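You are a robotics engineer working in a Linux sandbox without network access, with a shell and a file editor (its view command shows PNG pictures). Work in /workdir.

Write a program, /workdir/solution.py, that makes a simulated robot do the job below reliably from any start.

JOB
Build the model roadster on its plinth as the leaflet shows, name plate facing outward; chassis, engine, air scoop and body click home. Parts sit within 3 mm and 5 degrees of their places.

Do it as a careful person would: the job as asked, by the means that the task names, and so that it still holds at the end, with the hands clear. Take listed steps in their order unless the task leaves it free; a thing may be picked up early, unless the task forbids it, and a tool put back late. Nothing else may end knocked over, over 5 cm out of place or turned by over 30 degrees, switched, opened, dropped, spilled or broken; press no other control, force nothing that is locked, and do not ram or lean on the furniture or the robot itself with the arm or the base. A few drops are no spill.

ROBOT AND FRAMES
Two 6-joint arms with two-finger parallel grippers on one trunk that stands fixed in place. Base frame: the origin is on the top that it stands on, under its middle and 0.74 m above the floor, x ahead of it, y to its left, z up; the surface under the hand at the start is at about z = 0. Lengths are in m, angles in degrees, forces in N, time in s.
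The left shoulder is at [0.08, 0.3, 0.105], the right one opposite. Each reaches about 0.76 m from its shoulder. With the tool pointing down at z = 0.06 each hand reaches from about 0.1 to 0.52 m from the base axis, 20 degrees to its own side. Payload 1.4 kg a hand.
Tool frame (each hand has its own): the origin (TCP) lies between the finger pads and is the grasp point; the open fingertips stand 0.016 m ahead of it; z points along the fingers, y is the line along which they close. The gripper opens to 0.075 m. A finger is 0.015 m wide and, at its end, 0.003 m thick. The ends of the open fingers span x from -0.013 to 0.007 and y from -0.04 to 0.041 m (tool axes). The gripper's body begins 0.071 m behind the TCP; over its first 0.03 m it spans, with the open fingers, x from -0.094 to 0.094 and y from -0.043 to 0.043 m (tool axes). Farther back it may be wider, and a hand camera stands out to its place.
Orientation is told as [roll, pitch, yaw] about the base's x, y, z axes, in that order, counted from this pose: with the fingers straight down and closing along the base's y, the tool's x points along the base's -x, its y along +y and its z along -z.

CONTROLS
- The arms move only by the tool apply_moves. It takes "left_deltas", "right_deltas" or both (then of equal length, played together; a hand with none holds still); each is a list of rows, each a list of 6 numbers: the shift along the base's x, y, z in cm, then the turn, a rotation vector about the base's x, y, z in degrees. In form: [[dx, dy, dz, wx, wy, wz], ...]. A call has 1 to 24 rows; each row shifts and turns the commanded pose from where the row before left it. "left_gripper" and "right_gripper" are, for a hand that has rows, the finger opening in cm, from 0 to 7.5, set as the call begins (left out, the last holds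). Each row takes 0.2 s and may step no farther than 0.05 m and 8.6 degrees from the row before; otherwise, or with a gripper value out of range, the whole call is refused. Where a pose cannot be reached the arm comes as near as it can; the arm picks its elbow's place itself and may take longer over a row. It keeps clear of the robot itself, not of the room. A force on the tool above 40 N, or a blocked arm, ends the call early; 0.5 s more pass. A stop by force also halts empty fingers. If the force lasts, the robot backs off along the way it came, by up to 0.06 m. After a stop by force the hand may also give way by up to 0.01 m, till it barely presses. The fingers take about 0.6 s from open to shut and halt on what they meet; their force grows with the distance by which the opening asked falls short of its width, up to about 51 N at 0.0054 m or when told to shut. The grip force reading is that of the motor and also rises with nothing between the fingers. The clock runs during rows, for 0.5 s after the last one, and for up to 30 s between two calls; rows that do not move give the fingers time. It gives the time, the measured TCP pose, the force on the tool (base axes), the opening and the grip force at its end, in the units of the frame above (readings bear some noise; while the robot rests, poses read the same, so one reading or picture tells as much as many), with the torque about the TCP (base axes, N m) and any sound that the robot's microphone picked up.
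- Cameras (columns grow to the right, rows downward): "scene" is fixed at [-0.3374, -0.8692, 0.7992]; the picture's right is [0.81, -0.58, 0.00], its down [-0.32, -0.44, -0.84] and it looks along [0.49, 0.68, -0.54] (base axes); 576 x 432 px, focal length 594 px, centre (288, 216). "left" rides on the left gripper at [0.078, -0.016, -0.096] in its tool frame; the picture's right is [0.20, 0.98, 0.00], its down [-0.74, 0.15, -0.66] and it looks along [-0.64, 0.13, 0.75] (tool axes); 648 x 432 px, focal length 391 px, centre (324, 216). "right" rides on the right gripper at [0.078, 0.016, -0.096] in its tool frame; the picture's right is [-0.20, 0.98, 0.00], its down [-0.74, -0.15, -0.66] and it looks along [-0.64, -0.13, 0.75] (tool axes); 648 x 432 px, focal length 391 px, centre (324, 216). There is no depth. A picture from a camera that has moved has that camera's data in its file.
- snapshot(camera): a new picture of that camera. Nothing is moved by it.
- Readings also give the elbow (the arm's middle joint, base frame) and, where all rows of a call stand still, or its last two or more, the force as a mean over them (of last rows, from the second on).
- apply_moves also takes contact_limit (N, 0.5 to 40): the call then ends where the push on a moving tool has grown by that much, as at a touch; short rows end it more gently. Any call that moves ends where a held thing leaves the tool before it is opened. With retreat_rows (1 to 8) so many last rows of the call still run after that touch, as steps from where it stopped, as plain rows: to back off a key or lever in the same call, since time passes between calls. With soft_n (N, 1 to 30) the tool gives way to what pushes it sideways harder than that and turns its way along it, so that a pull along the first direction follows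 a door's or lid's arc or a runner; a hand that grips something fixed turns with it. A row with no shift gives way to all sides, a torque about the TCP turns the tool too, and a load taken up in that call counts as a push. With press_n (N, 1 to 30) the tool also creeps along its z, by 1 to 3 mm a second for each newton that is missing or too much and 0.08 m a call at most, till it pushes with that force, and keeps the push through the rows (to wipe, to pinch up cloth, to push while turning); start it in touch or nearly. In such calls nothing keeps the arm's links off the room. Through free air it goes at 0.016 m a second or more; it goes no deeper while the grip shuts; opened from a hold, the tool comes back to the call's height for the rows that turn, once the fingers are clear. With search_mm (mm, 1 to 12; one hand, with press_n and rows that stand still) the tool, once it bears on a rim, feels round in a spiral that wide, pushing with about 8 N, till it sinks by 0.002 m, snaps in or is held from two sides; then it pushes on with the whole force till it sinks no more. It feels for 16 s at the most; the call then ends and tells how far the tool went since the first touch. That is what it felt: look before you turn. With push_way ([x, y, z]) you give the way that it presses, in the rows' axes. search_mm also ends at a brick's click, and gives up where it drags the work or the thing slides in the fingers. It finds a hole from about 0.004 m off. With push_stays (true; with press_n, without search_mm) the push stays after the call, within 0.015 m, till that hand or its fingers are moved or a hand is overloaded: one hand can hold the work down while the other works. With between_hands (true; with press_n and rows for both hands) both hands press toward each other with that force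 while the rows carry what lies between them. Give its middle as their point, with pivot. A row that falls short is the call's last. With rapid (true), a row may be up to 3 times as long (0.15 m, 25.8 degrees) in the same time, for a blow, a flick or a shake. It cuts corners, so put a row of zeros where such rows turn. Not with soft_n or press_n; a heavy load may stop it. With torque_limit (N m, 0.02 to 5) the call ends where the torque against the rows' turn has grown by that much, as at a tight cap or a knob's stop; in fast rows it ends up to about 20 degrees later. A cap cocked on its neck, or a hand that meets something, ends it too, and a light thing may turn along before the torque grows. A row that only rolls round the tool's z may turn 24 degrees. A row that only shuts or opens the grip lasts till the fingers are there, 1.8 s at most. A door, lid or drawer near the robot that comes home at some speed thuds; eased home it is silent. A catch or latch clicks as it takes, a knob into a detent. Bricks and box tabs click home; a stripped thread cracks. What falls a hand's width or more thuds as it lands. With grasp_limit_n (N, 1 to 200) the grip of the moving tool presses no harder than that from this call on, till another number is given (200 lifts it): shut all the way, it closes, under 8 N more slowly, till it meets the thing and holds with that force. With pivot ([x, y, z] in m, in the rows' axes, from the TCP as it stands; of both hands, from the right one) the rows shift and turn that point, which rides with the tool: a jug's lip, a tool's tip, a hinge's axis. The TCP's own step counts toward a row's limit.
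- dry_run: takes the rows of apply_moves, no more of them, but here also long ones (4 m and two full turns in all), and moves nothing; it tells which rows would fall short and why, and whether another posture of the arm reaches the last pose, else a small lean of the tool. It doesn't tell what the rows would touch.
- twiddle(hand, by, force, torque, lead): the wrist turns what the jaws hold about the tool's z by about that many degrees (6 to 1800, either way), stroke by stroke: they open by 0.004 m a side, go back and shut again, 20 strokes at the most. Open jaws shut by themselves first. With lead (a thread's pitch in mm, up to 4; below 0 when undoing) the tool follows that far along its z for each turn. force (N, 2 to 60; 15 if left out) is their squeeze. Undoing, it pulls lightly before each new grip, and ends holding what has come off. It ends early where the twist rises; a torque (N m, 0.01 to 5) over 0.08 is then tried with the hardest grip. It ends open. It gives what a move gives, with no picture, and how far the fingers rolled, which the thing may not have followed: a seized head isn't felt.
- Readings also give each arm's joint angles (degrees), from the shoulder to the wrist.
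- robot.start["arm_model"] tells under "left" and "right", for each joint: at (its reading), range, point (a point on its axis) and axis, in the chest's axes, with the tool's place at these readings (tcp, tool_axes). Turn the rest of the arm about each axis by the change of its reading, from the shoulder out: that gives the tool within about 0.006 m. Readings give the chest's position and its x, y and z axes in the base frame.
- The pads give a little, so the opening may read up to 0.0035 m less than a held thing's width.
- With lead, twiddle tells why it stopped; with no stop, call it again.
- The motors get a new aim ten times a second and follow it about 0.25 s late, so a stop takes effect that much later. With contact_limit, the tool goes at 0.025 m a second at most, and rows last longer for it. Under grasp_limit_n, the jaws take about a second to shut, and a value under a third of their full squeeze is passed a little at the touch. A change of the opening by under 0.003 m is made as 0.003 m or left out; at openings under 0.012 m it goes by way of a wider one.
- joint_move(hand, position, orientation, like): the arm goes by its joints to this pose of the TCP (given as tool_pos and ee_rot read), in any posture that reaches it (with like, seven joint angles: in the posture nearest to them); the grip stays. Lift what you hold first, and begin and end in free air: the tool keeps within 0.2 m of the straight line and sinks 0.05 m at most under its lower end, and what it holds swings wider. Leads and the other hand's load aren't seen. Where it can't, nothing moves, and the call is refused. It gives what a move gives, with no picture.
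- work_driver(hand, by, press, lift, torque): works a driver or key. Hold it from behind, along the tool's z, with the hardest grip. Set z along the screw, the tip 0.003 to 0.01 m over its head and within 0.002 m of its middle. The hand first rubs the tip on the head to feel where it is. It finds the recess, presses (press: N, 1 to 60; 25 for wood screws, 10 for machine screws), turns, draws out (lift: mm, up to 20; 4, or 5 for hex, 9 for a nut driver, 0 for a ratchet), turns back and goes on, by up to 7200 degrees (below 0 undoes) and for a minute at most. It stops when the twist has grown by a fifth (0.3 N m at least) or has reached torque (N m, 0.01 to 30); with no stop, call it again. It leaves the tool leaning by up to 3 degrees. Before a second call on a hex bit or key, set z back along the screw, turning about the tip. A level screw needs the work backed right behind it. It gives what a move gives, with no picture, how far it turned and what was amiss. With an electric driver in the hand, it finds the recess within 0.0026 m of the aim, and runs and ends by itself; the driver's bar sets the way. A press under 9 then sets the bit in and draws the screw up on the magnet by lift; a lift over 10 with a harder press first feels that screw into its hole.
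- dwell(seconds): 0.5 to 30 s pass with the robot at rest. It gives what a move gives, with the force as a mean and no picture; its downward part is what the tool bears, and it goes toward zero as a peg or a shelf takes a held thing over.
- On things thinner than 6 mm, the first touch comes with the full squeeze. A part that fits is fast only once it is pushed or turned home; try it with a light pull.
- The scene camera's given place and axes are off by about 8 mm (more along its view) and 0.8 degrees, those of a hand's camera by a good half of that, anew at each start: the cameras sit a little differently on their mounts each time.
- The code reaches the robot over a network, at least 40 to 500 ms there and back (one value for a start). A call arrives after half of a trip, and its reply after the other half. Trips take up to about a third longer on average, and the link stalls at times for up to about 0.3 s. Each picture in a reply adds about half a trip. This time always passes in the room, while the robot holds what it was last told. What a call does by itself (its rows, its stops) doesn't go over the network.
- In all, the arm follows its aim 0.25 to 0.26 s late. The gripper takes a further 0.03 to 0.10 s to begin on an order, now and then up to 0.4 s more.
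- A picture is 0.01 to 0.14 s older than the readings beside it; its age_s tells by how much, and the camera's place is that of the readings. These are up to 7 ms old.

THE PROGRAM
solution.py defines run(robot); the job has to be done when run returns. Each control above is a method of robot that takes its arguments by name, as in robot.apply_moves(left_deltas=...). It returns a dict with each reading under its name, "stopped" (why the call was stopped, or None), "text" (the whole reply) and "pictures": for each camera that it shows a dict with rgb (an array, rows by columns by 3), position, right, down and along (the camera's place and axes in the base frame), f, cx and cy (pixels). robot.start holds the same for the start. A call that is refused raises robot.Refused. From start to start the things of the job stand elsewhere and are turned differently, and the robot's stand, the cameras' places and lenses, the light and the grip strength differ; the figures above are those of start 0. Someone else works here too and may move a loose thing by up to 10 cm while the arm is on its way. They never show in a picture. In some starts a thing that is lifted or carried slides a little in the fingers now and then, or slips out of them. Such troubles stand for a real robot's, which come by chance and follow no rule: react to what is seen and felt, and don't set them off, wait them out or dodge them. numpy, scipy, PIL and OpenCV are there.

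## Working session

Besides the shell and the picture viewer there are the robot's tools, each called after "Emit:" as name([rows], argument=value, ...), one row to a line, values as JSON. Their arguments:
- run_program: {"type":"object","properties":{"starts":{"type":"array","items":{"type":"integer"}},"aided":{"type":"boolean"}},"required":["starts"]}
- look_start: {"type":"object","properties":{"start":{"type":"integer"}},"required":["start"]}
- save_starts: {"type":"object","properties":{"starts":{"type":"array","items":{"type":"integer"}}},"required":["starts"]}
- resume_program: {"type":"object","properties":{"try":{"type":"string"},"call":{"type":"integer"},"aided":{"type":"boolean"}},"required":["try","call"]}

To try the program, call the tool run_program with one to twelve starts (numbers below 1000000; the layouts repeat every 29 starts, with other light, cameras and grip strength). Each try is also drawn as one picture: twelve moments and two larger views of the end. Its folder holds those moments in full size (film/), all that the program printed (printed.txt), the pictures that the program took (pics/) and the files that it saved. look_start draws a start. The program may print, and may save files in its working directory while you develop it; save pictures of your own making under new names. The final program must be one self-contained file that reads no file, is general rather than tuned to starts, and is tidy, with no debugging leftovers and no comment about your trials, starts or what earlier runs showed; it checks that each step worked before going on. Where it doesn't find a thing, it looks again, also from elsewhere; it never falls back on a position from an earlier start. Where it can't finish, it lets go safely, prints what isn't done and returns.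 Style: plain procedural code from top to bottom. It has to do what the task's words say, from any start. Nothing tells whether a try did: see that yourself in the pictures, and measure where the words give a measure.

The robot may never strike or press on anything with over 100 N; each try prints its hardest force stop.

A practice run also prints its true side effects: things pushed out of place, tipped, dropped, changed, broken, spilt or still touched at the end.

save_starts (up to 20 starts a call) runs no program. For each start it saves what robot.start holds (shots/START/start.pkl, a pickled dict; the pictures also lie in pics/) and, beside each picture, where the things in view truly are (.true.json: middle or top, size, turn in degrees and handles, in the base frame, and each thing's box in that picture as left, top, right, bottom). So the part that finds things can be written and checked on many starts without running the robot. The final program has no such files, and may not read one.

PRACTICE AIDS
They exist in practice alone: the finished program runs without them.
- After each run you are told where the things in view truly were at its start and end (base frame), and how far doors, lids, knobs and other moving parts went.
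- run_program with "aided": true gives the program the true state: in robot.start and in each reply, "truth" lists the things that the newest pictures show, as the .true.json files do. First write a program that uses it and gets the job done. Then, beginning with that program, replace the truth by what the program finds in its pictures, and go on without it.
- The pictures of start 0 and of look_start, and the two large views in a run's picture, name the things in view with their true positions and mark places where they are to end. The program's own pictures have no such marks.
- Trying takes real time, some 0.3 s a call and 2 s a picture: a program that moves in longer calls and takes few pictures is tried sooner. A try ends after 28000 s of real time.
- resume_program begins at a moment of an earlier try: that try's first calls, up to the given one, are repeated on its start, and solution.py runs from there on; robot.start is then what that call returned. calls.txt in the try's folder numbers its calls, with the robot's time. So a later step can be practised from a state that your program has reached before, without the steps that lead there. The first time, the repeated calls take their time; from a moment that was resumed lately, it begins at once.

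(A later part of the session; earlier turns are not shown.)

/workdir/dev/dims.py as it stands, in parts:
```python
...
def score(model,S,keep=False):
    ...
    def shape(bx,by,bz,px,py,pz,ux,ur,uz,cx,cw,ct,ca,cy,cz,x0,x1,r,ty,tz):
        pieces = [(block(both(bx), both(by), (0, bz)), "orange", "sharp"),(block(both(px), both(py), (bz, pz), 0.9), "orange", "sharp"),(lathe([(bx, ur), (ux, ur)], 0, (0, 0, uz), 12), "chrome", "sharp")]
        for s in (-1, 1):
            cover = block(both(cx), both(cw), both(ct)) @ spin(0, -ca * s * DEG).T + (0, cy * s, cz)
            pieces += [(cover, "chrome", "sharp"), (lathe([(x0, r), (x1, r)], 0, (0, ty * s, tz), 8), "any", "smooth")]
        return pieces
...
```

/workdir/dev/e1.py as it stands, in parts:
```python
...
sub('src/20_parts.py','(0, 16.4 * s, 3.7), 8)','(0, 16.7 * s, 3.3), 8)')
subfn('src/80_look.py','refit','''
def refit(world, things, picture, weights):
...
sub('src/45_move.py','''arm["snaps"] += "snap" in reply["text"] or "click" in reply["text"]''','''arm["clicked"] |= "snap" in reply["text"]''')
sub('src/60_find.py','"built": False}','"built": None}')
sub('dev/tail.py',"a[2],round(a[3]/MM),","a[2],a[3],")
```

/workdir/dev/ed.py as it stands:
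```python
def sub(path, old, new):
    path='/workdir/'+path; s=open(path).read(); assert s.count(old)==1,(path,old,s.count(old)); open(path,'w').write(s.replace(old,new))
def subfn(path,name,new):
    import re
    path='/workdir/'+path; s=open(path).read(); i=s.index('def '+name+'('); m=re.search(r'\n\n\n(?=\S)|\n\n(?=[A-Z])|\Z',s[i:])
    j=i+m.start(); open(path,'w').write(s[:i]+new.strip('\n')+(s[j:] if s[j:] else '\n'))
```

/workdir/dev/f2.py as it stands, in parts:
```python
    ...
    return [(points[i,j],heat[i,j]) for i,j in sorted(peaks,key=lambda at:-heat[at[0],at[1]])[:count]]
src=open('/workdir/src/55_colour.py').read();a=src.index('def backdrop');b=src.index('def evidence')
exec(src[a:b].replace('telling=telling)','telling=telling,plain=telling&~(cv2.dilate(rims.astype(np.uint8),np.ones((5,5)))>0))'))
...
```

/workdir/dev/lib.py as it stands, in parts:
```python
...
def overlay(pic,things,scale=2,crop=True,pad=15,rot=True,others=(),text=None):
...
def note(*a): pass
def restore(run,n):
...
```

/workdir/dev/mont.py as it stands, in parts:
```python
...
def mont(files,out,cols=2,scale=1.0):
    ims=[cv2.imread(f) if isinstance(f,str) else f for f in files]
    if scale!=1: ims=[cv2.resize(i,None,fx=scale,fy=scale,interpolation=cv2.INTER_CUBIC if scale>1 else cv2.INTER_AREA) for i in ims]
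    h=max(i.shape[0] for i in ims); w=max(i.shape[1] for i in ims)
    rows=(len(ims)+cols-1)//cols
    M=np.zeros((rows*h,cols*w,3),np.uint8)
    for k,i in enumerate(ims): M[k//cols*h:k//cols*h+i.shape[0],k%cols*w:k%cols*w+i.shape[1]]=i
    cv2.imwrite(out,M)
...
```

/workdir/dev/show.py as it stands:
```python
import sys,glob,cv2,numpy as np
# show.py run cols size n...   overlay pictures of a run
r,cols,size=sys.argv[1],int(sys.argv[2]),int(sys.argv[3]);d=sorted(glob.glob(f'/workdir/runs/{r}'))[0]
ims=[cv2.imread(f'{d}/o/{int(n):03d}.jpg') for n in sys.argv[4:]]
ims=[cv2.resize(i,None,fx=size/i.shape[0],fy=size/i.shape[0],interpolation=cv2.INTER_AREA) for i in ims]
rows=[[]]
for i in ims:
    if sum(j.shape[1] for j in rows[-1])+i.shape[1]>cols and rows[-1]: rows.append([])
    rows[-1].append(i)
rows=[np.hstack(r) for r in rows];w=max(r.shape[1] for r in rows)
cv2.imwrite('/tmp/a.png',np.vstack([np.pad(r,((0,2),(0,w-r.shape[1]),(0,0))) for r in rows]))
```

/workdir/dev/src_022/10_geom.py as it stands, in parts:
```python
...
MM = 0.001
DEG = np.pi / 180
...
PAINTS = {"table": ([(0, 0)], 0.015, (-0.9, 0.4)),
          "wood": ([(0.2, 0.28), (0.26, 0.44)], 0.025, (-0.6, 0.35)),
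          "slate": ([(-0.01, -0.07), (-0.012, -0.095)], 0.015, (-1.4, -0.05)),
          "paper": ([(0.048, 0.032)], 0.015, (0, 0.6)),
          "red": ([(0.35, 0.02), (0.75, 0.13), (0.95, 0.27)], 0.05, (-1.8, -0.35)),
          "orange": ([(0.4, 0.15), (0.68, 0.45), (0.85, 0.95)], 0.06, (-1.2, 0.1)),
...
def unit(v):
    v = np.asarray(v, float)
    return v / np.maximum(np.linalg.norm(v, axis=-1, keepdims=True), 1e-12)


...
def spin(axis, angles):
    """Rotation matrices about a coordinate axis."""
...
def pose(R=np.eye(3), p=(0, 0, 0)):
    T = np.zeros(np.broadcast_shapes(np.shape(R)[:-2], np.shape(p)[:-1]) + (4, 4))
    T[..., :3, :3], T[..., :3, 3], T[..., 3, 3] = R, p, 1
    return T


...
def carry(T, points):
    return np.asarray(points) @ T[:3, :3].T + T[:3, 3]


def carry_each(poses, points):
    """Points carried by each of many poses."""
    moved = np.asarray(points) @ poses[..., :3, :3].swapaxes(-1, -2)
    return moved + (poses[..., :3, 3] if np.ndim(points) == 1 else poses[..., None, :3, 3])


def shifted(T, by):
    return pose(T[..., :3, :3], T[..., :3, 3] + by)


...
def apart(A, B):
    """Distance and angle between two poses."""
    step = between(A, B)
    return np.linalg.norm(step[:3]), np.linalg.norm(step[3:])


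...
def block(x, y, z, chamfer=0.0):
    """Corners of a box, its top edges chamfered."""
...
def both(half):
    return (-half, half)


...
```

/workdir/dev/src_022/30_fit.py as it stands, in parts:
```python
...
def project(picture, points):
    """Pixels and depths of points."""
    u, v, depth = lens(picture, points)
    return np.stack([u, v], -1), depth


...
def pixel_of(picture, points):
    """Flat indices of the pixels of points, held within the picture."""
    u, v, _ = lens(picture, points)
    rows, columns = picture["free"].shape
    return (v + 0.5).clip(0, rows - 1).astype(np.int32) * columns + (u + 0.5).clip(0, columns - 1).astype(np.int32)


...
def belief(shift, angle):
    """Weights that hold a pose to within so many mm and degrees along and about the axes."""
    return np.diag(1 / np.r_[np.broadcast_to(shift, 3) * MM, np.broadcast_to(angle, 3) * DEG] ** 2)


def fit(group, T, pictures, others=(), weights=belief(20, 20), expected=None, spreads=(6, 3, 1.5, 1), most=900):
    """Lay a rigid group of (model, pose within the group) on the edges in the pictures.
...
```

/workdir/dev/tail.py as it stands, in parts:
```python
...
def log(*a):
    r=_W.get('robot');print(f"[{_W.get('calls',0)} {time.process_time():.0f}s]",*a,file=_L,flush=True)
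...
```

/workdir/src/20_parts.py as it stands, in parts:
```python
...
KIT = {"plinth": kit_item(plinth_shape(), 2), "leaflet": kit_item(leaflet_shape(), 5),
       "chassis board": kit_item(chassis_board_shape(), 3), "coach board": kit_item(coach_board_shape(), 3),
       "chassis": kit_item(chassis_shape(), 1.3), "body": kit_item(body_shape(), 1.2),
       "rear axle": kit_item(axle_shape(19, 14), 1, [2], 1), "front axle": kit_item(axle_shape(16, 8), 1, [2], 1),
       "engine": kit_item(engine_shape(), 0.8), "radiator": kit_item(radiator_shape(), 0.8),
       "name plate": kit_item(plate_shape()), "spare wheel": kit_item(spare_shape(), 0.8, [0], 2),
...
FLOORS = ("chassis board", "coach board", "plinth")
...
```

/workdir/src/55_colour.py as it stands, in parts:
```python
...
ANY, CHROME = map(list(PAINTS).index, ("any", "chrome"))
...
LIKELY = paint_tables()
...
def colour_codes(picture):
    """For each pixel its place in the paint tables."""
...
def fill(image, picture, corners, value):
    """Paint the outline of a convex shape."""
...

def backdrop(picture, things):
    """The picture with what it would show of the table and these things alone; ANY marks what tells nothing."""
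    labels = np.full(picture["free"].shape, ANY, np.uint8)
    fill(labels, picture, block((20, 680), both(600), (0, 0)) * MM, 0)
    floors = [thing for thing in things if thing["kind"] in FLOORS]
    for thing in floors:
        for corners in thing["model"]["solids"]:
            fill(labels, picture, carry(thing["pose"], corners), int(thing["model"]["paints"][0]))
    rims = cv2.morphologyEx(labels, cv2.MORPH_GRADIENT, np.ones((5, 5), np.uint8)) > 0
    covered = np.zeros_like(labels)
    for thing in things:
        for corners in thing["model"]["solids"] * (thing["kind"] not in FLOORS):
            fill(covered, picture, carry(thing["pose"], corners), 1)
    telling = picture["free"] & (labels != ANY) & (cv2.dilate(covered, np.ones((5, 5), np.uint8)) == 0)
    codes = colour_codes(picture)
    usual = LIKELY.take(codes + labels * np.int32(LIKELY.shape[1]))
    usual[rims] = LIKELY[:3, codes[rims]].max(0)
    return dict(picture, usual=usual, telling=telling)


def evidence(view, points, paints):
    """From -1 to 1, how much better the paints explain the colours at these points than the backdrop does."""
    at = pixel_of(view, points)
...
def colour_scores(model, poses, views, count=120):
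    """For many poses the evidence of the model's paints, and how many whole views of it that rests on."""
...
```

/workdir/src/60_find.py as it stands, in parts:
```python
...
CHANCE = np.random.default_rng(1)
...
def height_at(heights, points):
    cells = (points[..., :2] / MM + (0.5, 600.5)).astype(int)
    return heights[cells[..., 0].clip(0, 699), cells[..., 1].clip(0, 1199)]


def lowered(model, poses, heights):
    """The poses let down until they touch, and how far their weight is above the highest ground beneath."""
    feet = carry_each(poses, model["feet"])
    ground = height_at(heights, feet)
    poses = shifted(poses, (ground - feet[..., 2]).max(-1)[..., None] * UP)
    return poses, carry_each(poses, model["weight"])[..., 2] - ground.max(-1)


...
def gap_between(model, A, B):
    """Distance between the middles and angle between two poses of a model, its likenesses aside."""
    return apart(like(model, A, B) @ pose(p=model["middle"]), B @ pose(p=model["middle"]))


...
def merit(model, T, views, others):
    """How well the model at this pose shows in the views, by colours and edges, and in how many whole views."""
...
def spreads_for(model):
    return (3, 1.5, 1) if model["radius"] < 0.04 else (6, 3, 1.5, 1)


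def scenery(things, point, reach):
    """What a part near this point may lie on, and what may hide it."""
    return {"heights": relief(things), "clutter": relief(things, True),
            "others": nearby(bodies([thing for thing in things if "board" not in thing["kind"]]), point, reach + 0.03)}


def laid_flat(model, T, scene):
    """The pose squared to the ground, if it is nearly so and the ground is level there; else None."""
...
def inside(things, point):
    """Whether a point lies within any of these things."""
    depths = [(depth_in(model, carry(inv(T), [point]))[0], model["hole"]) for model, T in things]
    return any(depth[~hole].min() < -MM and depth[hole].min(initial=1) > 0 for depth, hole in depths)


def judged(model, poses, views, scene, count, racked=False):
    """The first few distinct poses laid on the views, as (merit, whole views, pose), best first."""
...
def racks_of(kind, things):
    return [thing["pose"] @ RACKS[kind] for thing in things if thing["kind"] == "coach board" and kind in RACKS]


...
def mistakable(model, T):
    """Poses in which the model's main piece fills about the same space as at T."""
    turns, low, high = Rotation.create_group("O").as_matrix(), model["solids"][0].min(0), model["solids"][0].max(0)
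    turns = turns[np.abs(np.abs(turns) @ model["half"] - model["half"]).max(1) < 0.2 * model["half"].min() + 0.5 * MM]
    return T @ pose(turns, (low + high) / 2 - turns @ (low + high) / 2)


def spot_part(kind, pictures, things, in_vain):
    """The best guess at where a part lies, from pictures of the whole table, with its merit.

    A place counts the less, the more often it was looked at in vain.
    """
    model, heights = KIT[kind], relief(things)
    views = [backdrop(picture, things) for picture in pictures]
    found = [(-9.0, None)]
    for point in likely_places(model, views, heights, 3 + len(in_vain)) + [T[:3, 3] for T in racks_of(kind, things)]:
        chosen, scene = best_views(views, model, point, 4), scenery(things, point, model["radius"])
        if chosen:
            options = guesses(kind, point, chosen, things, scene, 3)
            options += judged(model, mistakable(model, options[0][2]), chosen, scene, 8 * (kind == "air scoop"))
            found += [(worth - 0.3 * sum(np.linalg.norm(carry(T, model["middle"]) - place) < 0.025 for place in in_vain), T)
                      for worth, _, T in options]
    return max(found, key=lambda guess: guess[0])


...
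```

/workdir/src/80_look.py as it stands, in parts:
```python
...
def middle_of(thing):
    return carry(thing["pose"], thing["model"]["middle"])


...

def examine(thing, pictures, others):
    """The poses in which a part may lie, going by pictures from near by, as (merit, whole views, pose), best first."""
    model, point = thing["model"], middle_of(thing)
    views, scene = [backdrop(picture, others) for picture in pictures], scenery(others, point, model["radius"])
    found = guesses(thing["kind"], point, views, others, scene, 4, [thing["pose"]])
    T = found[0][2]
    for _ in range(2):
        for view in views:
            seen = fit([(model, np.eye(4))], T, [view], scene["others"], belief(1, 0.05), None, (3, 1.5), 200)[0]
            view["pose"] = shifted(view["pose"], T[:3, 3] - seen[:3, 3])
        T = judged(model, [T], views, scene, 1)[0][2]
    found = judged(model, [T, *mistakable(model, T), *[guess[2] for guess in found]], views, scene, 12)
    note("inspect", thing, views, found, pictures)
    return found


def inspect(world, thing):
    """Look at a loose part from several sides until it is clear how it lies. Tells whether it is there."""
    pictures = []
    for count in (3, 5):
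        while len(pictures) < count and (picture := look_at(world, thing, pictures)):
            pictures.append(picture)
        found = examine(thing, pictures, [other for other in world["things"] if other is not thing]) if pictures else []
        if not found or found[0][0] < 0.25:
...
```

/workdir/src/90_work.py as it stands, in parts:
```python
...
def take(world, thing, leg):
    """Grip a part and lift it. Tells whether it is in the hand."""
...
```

```bash
cd /workdir; grep -v "every row" runs/025_start25/log.txt | awk '/PLAN windscreen/{f=1} f' | cut -c1-150 | grep -v "refit plinth"; grep -v "every row" runs/025_start17/log.txt | head -30 | cut -c1-150| grep -v "refit plinth"
```

```text
[575 178s] PLAN windscreen right final width 4 tilt 7 7 cost 1.0
[577 178s]   refit windscreen #123 0.6 [-1.   1.8  0.  -0.1 -0.1 -0.7]
[582 178s]   gripped 3.2 of 3.8 [ 0.5  0.2 -0.3  0.3  0.1 -0.1]
[591 183s]   load2 #126 0.69 [-0.8  0.2 -1.8 -0.  -0.2  0.1]
[595 186s]   load2 #129 0.69 [ 0.2 -0.  -0.4  0.2 -0.1  0.3]
[598 186s]   hover [ 0.4 -0.1 12.   0.1 -0.2  0. ]
[599 186s]   down 0 0 [ 0.1 -0.3  8.6  0.4 -0.4 -0.1] 3.1
[600 186s]   down 3 0 [-0.2 -0.2  8.9  0.3 -0.3 -0. ] 3.1
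[601 186s]   down 3 5 [-2.9 -0.2  7.8 -0.2  0.2  0.2] 3.2
[602 186s]   down 2 7 [-2.1  0.2  8.3 -0.  -0.3 -0.2] 3.2
[603 186s]   down 2.5 10 [ 0.   1.3  0.7 -0.7  0.7  0.2] 3.2
[604 186s]   down 6 0 [-0.1  1.3 -1.4 -0.3  0.4  0.2] 3.2
[605 186s]   down 1 0 [ 0.2  1.6 -0.7 -0.   0.   0.2] 3.2
[612 187s]   check #131 [0.7099999785423279, 0.6499999761581421] [-0.4 -0.3 -0.6 -1.3 -0.2  0.2]
[612 187s] DONE windscreen
[619 188s] inspect name plate #132 [ 445. -334.   20.] yaw -92 up [0.0, -0.01, 1.0] [(1.66, 0), (1.44, 179), (1.36, 179), (1.2, 179)] 2.1
[619 188s] PLAN name plate right final width 4 tilt 0 0 cost 0.2
[621 188s]   refit name plate #133 0.79 [ 1.1 -0.9  0.  -0.2 -0.4 -0.2]
[626 188s]   gripped 3.1 of 4.0 [-0.2  0.6 -0.9 -0.1 -0.  -0.1]
[635 190s]   load2 #136 0.8 [ 1.9  0.2 -0.5  0.3 -0.   0.4]
[638 192s]   hover [ 0.2  0.1 12.  -0.2  0.1 -0.2]
[639 192s]   down 0 0 [ 1.1  0.4  0.7  0.1 -0.3 -0.1] 3.1
[640 192s]   down 3 0 [ 1.2  0.3 -0.6  0.1 -0.2 -0. ] 3.1
[641 192s]   down 6 0 [ 1.4  0.5 -1.2  0.1 -0.3 -0. ] 3.1
[642 192s]   down 1 0 [ 1.9  0.8 -0.2  0.1 -0.3 -0. ] 3.1
[648 194s]   check #139 [0.7799999713897705, 0.7200000286102295] [-0.   0.1  1.7 -0.5  0.3 -0.2]
[648 194s] DONE name plate
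[650 195s]   check #141 [0.6399999856948853, 0.4300000071525574] [ 1.4  0.1 -1.4  0.2 -3.1  0.2]
[652 197s]   check #143 [0.7599999904632568, 0.5] [ 0.3  0.5  0.6  1.7  0.1 -0. ]
[654 198s]   check #145 [0.7900000214576721, 0.4699999988079071] [ 0.7  1.3 -1.3  1.6 -0.8  0. ]
[656 199s]   check #147 [0.7200000286102295, 0.699999988079071] [-0.7 -0.2  0.6  0.4  0.2  1.3]
[658 201s]   check #149 [0.7099999785423279, 0.5899999737739563] [-0.5 -0.1 -0.   0.3 -0.1  1.8]
[660 202s]   check #151 [0.41999998688697815, 0.4300000071525574] [-0.1  0.7  0.4  0.2  0.7 -0.4]
[663 205s]   check #153 [0.6399999856948853, 0.6299999952316284] [-0.4  0.   0.9 -2.8  2.7 -0. ]
[664 205s] END 152
[40 20s] survey [('chass', 286, 344), ('coach', 286, -190), ('plint', 228, 101), ('leafl', 524, 61), ('chass', 215, 340), ('body', 173, -81), ('rear '
[52 23s] inspect rear axle #1 [292. 284.  24.] yaw 179 up [-0.05, -0.0, 1.0] [(1.09, 0), (-0.06, 70), (-0.18, 46), (-0.28, 82)] 2.7
[52 24s] PLAN rear axle left final width 6 tilt 2 0 cost 0.2
[54 24s]   refit rear axle #2 0.71 [-2.  -1.2  0.2 -0.5  0.   0.1]
[61 24s]   gripped 4.6 of 6.0 [ 0.5  0.5 -1.  -0.   0.1  0.1]
[64 24s]   load #3 0.77 [-0.1  0.4 -0.1 -0.   0.9  0.1]
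[66 25s]   load #4 0.69 [ 0.   0.  -0.1 -0.   0.  -0.1]
[68 26s]   load #6 0.64 [ 0.1  0.1 -0.1 -0.1  0.  -0.2]
[69 26s]   hover [ 0.4 -0.5  5.8  0.  -0.  -0.1]
[70 26s]   down 0 0 [-0.3  1.6 -0.6  0.1 -0.  -0.1] 4.6
[71 26s]   down 3 0 [ 0.1  1.5 -1.2 -0.1  0.  -0. ] 4.6
[72 26s]   down 6 0 [-0.1  1.2 -1.5 -0.2  0.  -0.1] 4.6
[73 26s]   down 1 0 [ 0.   1.4 -1.1 -0.2  0.  -0.1] 4.6
[78 26s]   check #9 [0.550000011920929, 0.550000011920929] [ 1.1 -0.4 -2.2  1.2 -0.2  0.1]
[81 27s]   check #11 [0.6000000238418579, 0.5299999713897705] [ 1.1  2.2  0.6 -0.3  0.1  0. ]
[84 28s]   check #13 [0.6800000071525574, 0.6800000071525574] [ 1.3  2.7  0.  -0.1  0.   0. ]
[91 30s] inspect rear axle #14 [285.  87.  33.] yaw -9 up [-0.02, 0.0, 1.0] [(1.16, 0)] 2.6
[91 30s] PLAN rear axle left final width 6 tilt 1 0 cost 0.2
[94 31s]   refit rear axle #15 0.68 [ 0.5 -0.4 -0.3 -0.3  0.1 -0.2]
[101 31s]   gripped 4.6 of 6.0 [ 0.4 -0.8 -0.   0.1  0.1  0. ]
[104 31s]   load #16 0.71 [-2.1  0.2  0.  -0.  -0.   0.1]
[106 32s]   load #17 0.68 [-0.   0.1  0.   0.  -0.  -0.1]
[108 32s]   load #19 0.63 [-0.1  0.1 -0.  -0.1 -0.2 -0.1]
```

```bash
cd /workdir/dev; python show.py 025_start25 1700 400 126 129 131 151
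```

```text
(no output)
```

View /tmp/a.png

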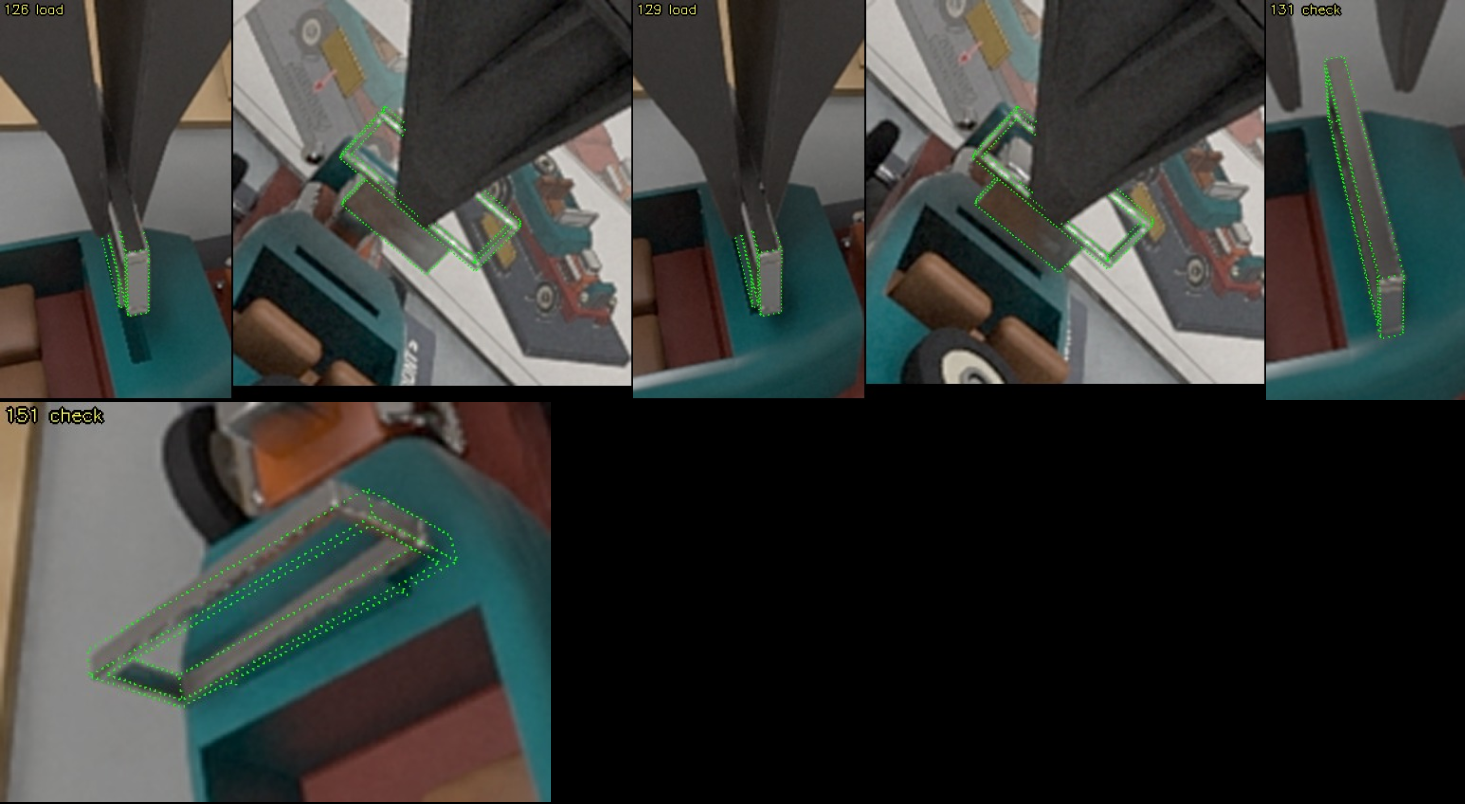

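```bash
cd /workdir/dev; cp -r ../src src_025; cat > /tmp/e2.py <<'E'
from ed import *
s=open('/workdir/src/55_colour.py').read()
s+='''

def edge_map(picture, blur):
    """For each pixel the edges round it, as a complex number whose angle is twice that of their normal."""
    maps = picture.setdefault("edges", {})
    if blur not in maps:
        x, y = (cv2.Sobel(picture["tone"], cv2.CV_32F, *way, scale=1 / 2048) for way in ((1, 0), (0, 1)))
        squares = np.dstack([(x * x - y * y).sum(2), (2 * x * y).sum(2)])
        squares *= (picture["free"] / (np.hypot(squares[..., 0], squares[..., 1]) + 6))[..., None]
        maps[blur] = cv2.GaussianBlur(squares * blur, (0, 0), blur).view(np.complex64)
    return maps[blur]


def edge_scores(model, poses, views, blur):
    """For many poses how well the model's outline runs along edges in the views."""
    index = np.flatnonzero(~model["hole"][model["piece"]])
    every = 1 + len(index) // 500
    edge, way, left, right, crease, length = (model[key][index[::every]] for key in ("edge", "way", "left", "right", "crease", "length"))
    total, R = np.zeros(len(poses)), poses[:, :3, :3].astype(np.float32)
    for view in views:
        to_eye = np.einsum("kji,kj->ki", R, unit(view["pose"][:3, 3] - carry_each(poses, model["middle"])))
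        a, b = to_eye @ left.T, to_eye @ right.T
        k, e = np.nonzero((a * b < 0) | crease & (np.minimum(a, b) > 0.05))
        points, ways = np.einsum("kij,kj->ki", R[k], edge[e]) + poses[k, :3, 3], np.einsum("kij,kj->ki", R[k], way[e])
        along = (project(view, points + ways * MM)[0] - project(view, points)[0]) @ (1, -1j)
        match = -(edge_map(view, blur).take(pixel_of(view, points)) * along ** 2).real / (np.abs(along) ** 2 + 0.1)
        total += np.bincount(k, match * length[e], len(poses))
    return total * every / (3 * np.ptp(model["corners"], axis=0).sum())
'''
open('/workdir/src/55_colour.py','w').write(s)
subfn('src/60_find.py','climb','''
def climb(model, poses, views, heights, steps, keep, tilt=1.0, count=120, by_edges=0):
    """Shift and turn poses at random towards better scores, resting on the heights if any. Returns those kept, best first."""
    sitting = lowered(model, poses, np.zeros((700, 1200), np.float32))[1]
    for step in steps:
        moves = CHANCE.normal(size=(len(poses), 9, 6)) * step * np.r_[1, 1, 0.6, np.array([0.6 * tilt, 0.6 * tilt, 0.8]) / model["radius"]]
        moves[:, 0], moves[:, :3 if heights is None else 6, 3:5] = 0, 0
        R = Rotation.from_rotvec(moves[..., 3:].reshape(-1, 3)).as_matrix().reshape(-1, 9, 3, 3) @ poses[:, None, :3, :3]
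        tried, raised = pose(R, carry_each(poses, model["middle"])[:, None] + moves[..., :3] - R @ model["middle"]), sitting[:, None]
        if heights is not None:
            tried, raised = lowered(model, tried, heights)
        total, shown = (score.reshape(-1, 9) for score in colour_scores(model, tried.reshape(-1, 4, 4), views, count))
        scores = total - 0.15 * shown * ((raised - sitting[:, None]) / MM).clip(0)
        if by_edges:
            scores += by_edges * edge_scores(model, tried.reshape(-1, 4, 4), views, 5 if step > 2 * MM else 2.5).reshape(-1, 9)
        order = np.argsort(-scores.max(1))[: max(keep, int(0.7 * len(poses)))]
        poses, sitting = tried[order, scores.argmax(1)[order]], sitting[order]
    return poses
''')
E
PYTHONPATH=. python /tmp/e2.py; cat > s8.py <<'E'
from lib import *
import time,re
def cases(runs,pat):
    for r in runs:
        for d in sorted(glob.glob(f'/workdir/runs/{r}*')):
            for l in open(d+'/log.txt'):
                mm=re.search(r'inspect ('+pat+r')[a-z ]* #(\d+).*\[\(([-\d.]+)',l)
                if mm: yield d.split('/')[-1],int(mm[2]),float(mm[3])
if __name__=='__main__':
  for r,n in [('025_start17',k) for k in (57,58,60,61,62,85)]+[('025_start22',43),('025_start25',0)][:1]:
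    d,w,pics=restore(r,n);c=[t for t in w['things'] if t['kind']==d['kind'] and not t['built']];th=min(c,key=lambda t:apart(t['pose'],d['T0'])[0]);others=[t for t in w['things'] if t is not th];model=th['model']
    point=carry(d['T0'],model['middle']);views,scene=[backdrop(p,others) for p in pics],scenery(others,point,model['radius'])
    out=[]
    for be in (0,1,2,4):
      res=[]
      for rep in range(3):
        t=time.time()
        turns = (spin(2, np.arange(16) * 22.5 * DEG)[:, None] @ model["rests"]).reshape(-1, 3, 3)
        turns = np.vstack([turns, np.tile(spin(2, np.arange(16) * 22.5 * DEG), (2, 1, 1))])
        anchors = (model["spot"][CHANCE.integers(len(model["spot"]), size=len(turns))] + model["middle"]) / 2
        begins = pose(turns, point - (turns @ anchors[..., None])[..., 0])
        poses = climb(model, begins, views, scene['heights'], np.geomspace(0.3 * model["radius"], 0.6 * MM, 9), 24,by_edges=be);t=time.time()-t
        f=judged(model,poses,views,scene,4);f=judged(model,[f[0][2],*mistakable(model,f[0][2])],views,scene,12);res.append(round(float(f[0][0]),2))
      out.append((be,res,round(t,1)))
    print(r,n,out)
E
python s8.py
```

```text
025_start17 57 [(0, [0.42, 0.87, 0.32], 0.1), (1, [0.87, 0.87, 0.87], 0.8), (2, [0.87, 0.87, 0.87], 0.8), (4, [0.87, 0.87, 0.87], 0.8)]
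025_start17 58 [(0, [0.35, 0.26, 0.61], 0.1), (1, [1.0, 1.09, 0.34], 0.8), (2, [0.34, 1.09, 1.09], 0.8), (4, [1.09, 0.37, 1.1], 0.9)]
025_start17 60 [(0, [0.23, 0.34, 0.18], 0.1), (1, [1.46, 1.46, 1.47], 0.7), (2, [1.46, 1.46, 1.46], 0.7), (4, [1.46, 1.46, 0.44], 0.7)]
025_start17 61 [(0, [0.62, 0.25, 0.25], 0.1), (1, [1.1, 1.1, 1.1], 0.4), (2, [1.1, 1.1, 1.1], 0.4), (4, [0.37, 0.34, 0.39], 0.4)]
025_start17 62 [(0, [0.44, 0.11, 0.14], 0.1), (1, [0.84, 0.84, 0.84], 0.6), (2, [0.82, 0.84, 0.83], 0.7), (4, [0.83, 0.84, 0.83], 0.6)]
025_start17 85 [(0, [0.94, 0.88, 0.92], 0.1), (1, [0.74, 0.74, 0.73], 0.4), (2, [1.13, 0.8, 1.14], 0.4), (4, [0.74, 0.74, 0.74], 0.4)]
025_start22 43 [(0, [0.9, 1.28, 0.87], 0.1), (1, [1.7, 1.68, 1.67], 0.6), (2, [1.69, 1.35, 1.68], 0.4), (4, [1.67, 1.68, 1.69], 0.4)]
```

```bash
cd /workdir/dev; cat > /tmp/e3.py <<'E'
from ed import *
subfn('src/55_colour.py','backdrop','''
def backdrop(picture, things):
    """The picture with how well the table and these things alone explain its colours, and where that tells anything."""
    labels = np.full(picture["free"].shape, ANY, np.uint8)
    fill(labels, picture, block((20, 680), both(600), (0, 0)) * MM, 0)
    covers = np.zeros((len(PAINTS),) + labels.shape, np.uint8)
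    for thing in things:
        model = thing["model"]
        for corners, paint in zip(model["solids"], model["paints"][~model["hole"]]):
            if thing["kind"] in FLOORS:
                fill(labels, picture, carry(thing["pose"], corners), int(paint))
            else:
                fill(covers[paint if thing["built"] and paint != CHROME else ANY], picture, carry(thing["pose"], corners), 1)
    codes, brush = colour_codes(picture), np.ones((5, 5), np.uint8)
    usual = LIKELY.take(codes + labels * np.int32(LIKELY.shape[1]))
    rims = cv2.morphologyEx(labels, cv2.MORPH_GRADIENT, brush) > 0
    usual[rims] = LIKELY[:3, codes[rims]].max(0)
    for paint in np.flatnonzero(covers[:ANY].any((1, 2))):
        covered = cv2.dilate(covers[paint], brush) > 0
        usual[covered] = np.maximum(usual[covered], LIKELY[paint, codes[covered]])
    return dict(picture, usual=usual, telling=picture["free"] & (labels != ANY) & (cv2.dilate(covers[ANY], brush) == 0))
''')
sub('src/60_find.py','''        if by_edges:
            scores += by_edges * edge_scores(''','''        if by_edges and step < 6 * MM:
            scores += 1.5 * edge_scores(''')
sub('src/60_find.py','count=120, by_edges=0)','count=120, by_edges=False)')
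subfn('src/60_find.py','judged','''
def judged(model, poses, views, scene, count, how="resting"):
    """The first few distinct poses laid on the views, as (merit, whole views, pose), best first.

    The part is taken to be racked, resting or propped; the last is the least likely.
    """
    found, begun = [], []
    for T in poses:
        if len(found) < count and all(d > 3 * MM or a > 15 * DEG for d, a in (gap_between(model, T, B) for B in begun)):
            begun.append(T)
            flat = laid_flat(model, T, scene)
            weights, likely = {"racked": (belief((3, 3, 0.7), 1), 0.1), "propped": (belief(2, 5), -0.1 * (flat is None)),
                               "resting": (belief((3, 3, 0.7), (2.5, 2.5, 8) if flat is None else (0.2, 0.2, 8)), 0)}[how]
            T = fit([(model, np.eye(4))], T if flat is None else flat, views, scene["others"], weights, None, spreads_for(model), 200)[0]
            worth, shown = merit(model, T, views, scene["others"])
            found.append((worth + 0.03 * (T[2, 2] > 0.9) + likely - inside(scene["others"], carry(T, model["middle"])), shown, T))
    return sorted(found, key=lambda guess: -guess[0])
''')
subfn('src/60_find.py','guesses','''
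def guesses(kind, point, views, things, scene, count, by_edges):
    """Poses of a part that may lie at this point, as (merit, whole views, pose), best first."""
    model = KIT[kind]
    turns = (spin(2, np.arange(16) * 22.5 * DEG + CHANCE.uniform())[:, None] @ model["rests"][np.r_[0, 0, :len(model["rests"])]]).reshape(-1, 3, 3)
    anchors = (model["spot"][CHANCE.integers(len(model["spot"]), size=len(turns))] + model["middle"]) / 2
    begins = pose(turns, point - (turns @ anchors[..., None])[..., 0])
    found = judged(model, [T for T in racks_of(kind, things) if np.linalg.norm(T[:3, 3] - point) < 0.04], views, scene, 1, "racked")
    ring = point + spin(2, np.arange(16) * 22.5 * DEG)[:, 0] * model["radius"] * np.resize((0.2, 0.6), (16, 1))
    cluttered = (height_at(scene["clutter"], ring) - height_at(scene["heights"], ring)).max() > 0.004
    for heights in [scene["heights"]] + [scene["clutter"]] * int(cluttered):
        poses = climb(model, begins, views, heights, np.geomspace(0.3 * model["radius"], 0.6 * MM, 9), 24, by_edges=by_edges)
        found += judged(model, poses, views, scene, count)
    return sorted(found, key=lambda guess: -guess[0])


def propped(model, poses, views, scene):
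    """Poses near these in which a part may lean on something, as (merit, whole views, pose), best first."""
    poses = climb(model, np.repeat(poses, 12, 0), views, None, np.geomspace(0.005, 0.6 * MM, 12), 6, 2.0, by_edges=True)
    return judged(model, poses, views, scene, 2, "propped")
''')
sub('src/60_find.py','options = guesses(kind, point, chosen, things, scene, 3)','options = guesses(kind, point, chosen, things, scene, 3, model["paints"][0] == CHROME)')
subfn('src/80_look.py','examine','''
def examine(thing, pictures, others):
    """The poses in which a part may lie, going by pictures from near by, as (merit, whole views, pose), best first."""
    model, point = thing["model"], middle_of(thing)
    views, scene = [backdrop(picture, others) for picture in pictures], scenery(others, point, model["radius"])
    found = judged(model, [thing["pose"]], views, scene, 1)
    for _ in range(3):
        found += guesses(thing["kind"], point, views, others, scene, 4, True)
        found.sort(key=lambda guess: -guess[0])
        found += propped(model, [thing["pose"], found[0][2]], views, scene)
        worth, _, T = max(found, key=lambda guess: guess[0])
        if worth > 1:
            break
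        point = carry(T, model["middle"])
    for _ in range(2):
        for view in views:
            seen = fit([(model, np.eye(4))], T, [view], scene["others"], belief(1, 0.05), None, (3, 1.5), 200)[0]
            view["pose"] = shifted(view["pose"], T[:3, 3] - seen[:3, 3])
        T = judged(model, [T], views, scene, 1)[0][2]
    found = judged(model, [T, *mistakable(model, T), *[guess[2] for guess in sorted(found, key=lambda guess: -guess[0])]], views, scene, 12)
    note("inspect", thing, views, found, pictures)
    return found
''')
E
PYTHONPATH=. python /tmp/e3.py; cat > s9.py <<'E'
from lib import *
import time,re
from s8 import cases
def redo(r,n):
    d,w,pics=restore(r,n);c=[t for t in w['things'] if t['kind']==d['kind'] and not t['built']];th=min(c,key=lambda t:apart(t['pose'],d['T0'])[0]);others=[t for t in w['things'] if t is not th];m=th['model']
    t=time.time();f=examine(th,pics,others);T=f[0][2];g=gap_between(m,T,d['T'])
    return d,m,pics,f,g,time.time()-t
if __name__=='__main__':
  ims=[];ts=[]
  for r,n,old in cases(sys.argv[3:],sys.argv[1]):
    if old>float(sys.argv[2]): continue
    d,m,pics,f,g,t=redo(r,n);T=f[0][2];ts.append(t)
    if g[0]>1.5*MM or g[1]>4*DEG or old<.8:
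        print(r,n,d['kind'][:9],len(pics),'old',old,'new',round(float(f[0][0]),2),'moved',round(g[0]/MM,1),round(g[1]/DEG),T[2,:3].round(2),f'{t:.1f}s',flush=True)
        ims+=[overlay(p,[(m,T)],170,pad=10,text=f'{r[9:]}:{n}') for p in pics[:3]]
  print(len(ts),np.mean(ts));mont(ims[:81],'/tmp/a.png',9)
E
python s9.py "air|seat|radi" 0.95 025_start17 025_start22 025_start25 025_start2 025_start21 025_start3
```

```text
025_start17 57 air scoop 3 old 0.2 new 0.93 moved 5.6 87 [-0. -1.  0.] 2.6s
025_start17 58 air scoop 3 old 0.44 new 1.22 moved 11.3 33 [ 0. -1. -0.] 1.2s
025_start17 60 air scoop 3 old 0.58 new 1.54 moved 5.4 180 [-0. -1.  0.] 1.3s
025_start17 61 air scoop 3 old 0.26 new 1.29 moved 6.2 90 [-0. -1. -0.] 1.2s
025_start17 62 air scoop 5 old 0.25 new 1.39 moved 3.4 82 [-0.04 -0.99  0.16] 4.1s
025_start17 84 air scoop 3 old -0.12 new 0.12 moved 18.0 92 [-0.11 -0.32  0.94] 2.9s
025_start22 43 air scoop 3 old 0.94 new 1.9 moved 2.4 172 [ 0.2  -0.35  0.91] 1.8s
025_start22 44 air scoop 5 old 0.94 new 2.55 moved 2.0 174 [ 0.19 -0.36  0.91] 2.8s
025_start22 88 seat 3 old 0.29 new 1.2 moved 8.0 96 [0.01 0.44 0.9 ] 2.3s
025_start22 89 seat 5 old 0.28 new 1.31 moved 7.8 97 [0.   0.43 0.9 ] 1.8s
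025_start22 91 seat 3 old 0.2 new 1.27 moved 19.0 159 [0.01 0.39 0.92] 1.2s
025_start22 93 seat 3 old 0.15 new 1.28 moved 5.4 19 [0.01 0.39 0.92] 1.2s
025_start22 98 seat 3 old 0.1 new 1.22 moved 7.5 24 [0.01 0.39 0.92] 2.0s
025_start22 109 seat 3 old 0.13 new 1.3 moved 2.9 155 [0.01 0.4  0.92] 2.8s
025_start22 120 seat 3 old 0.15 new 1.2 moved 9.7 153 [0.   0.36 0.93] 1.9s
025_start25 44 air scoop 3 old 0.34 new 1.35 moved 1.3 137 [ 0.01 -1.    0.  ] 1.1s
025_start2 44 air scoop 3 old -0.8 new -0.71 moved 56.3 52 [-0.72  0.4   0.58] 3.0s
025_start21 48 air scoop 3 old -0.69 new -0.44 moved 22.6 84 [-0.67 -0.26  0.69] 2.5s
025_start22 43 air scoop 3 old 0.94 new 1.9 moved 2.6 172 [ 0.2  -0.35  0.91] 1.3s
025_start22 44 air scoop 5 old 0.94 new 2.56 moved 2.2 174 [ 0.19 -0.36  0.91] 2.0s
025_start22 88 seat 3 old 0.29 new 1.2 moved 8.0 96 [0.01 0.44 0.9 ] 1.2s
025_start22 89 seat 5 old 0.28 new 1.32 moved 8.4 96 [0.   0.43 0.9 ] 1.8s
025_start22 91 seat 3 old 0.2 new 1.27 moved 18.9 159 [0.01 0.39 0.92] 1.1s
025_start22 93 seat 3 old 0.15 new 1.29 moved 5.4 19 [0.01 0.39 0.92] 1.2s
025_start22 98 seat 3 old 0.1 new 1.22 moved 7.5 24 [0.01 0.39 0.92] 1.2s
025_start22 109 seat 3 old 0.13 new 1.3 moved 2.9 155 [0.01 0.4  0.92] 1.3s
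025_start22 120 seat 3 old 0.15 new 1.2 moved 9.6 153 [0.   0.37 0.93] 1.9s
025_start25 44 air scoop 3 old 0.34 new 1.35 moved 1.3 137 [ 0.01 -1.    0.  ] 1.3s
025_start21 48 air scoop 3 old -0.69 new -0.47 moved 23.1 48 [-0.66  0.66  0.36] 2.6s
025_start3 62 seat 3 old -0.18 new -0.18 moved 0.0 0 [-0. -0.  1.] 1.9s
025_start3 76 seat 3 old -1.08 new 0.03 moved 94.2 25 [-0.15  0.38  0.92] 1.5s
31 1.8776090222020303
```

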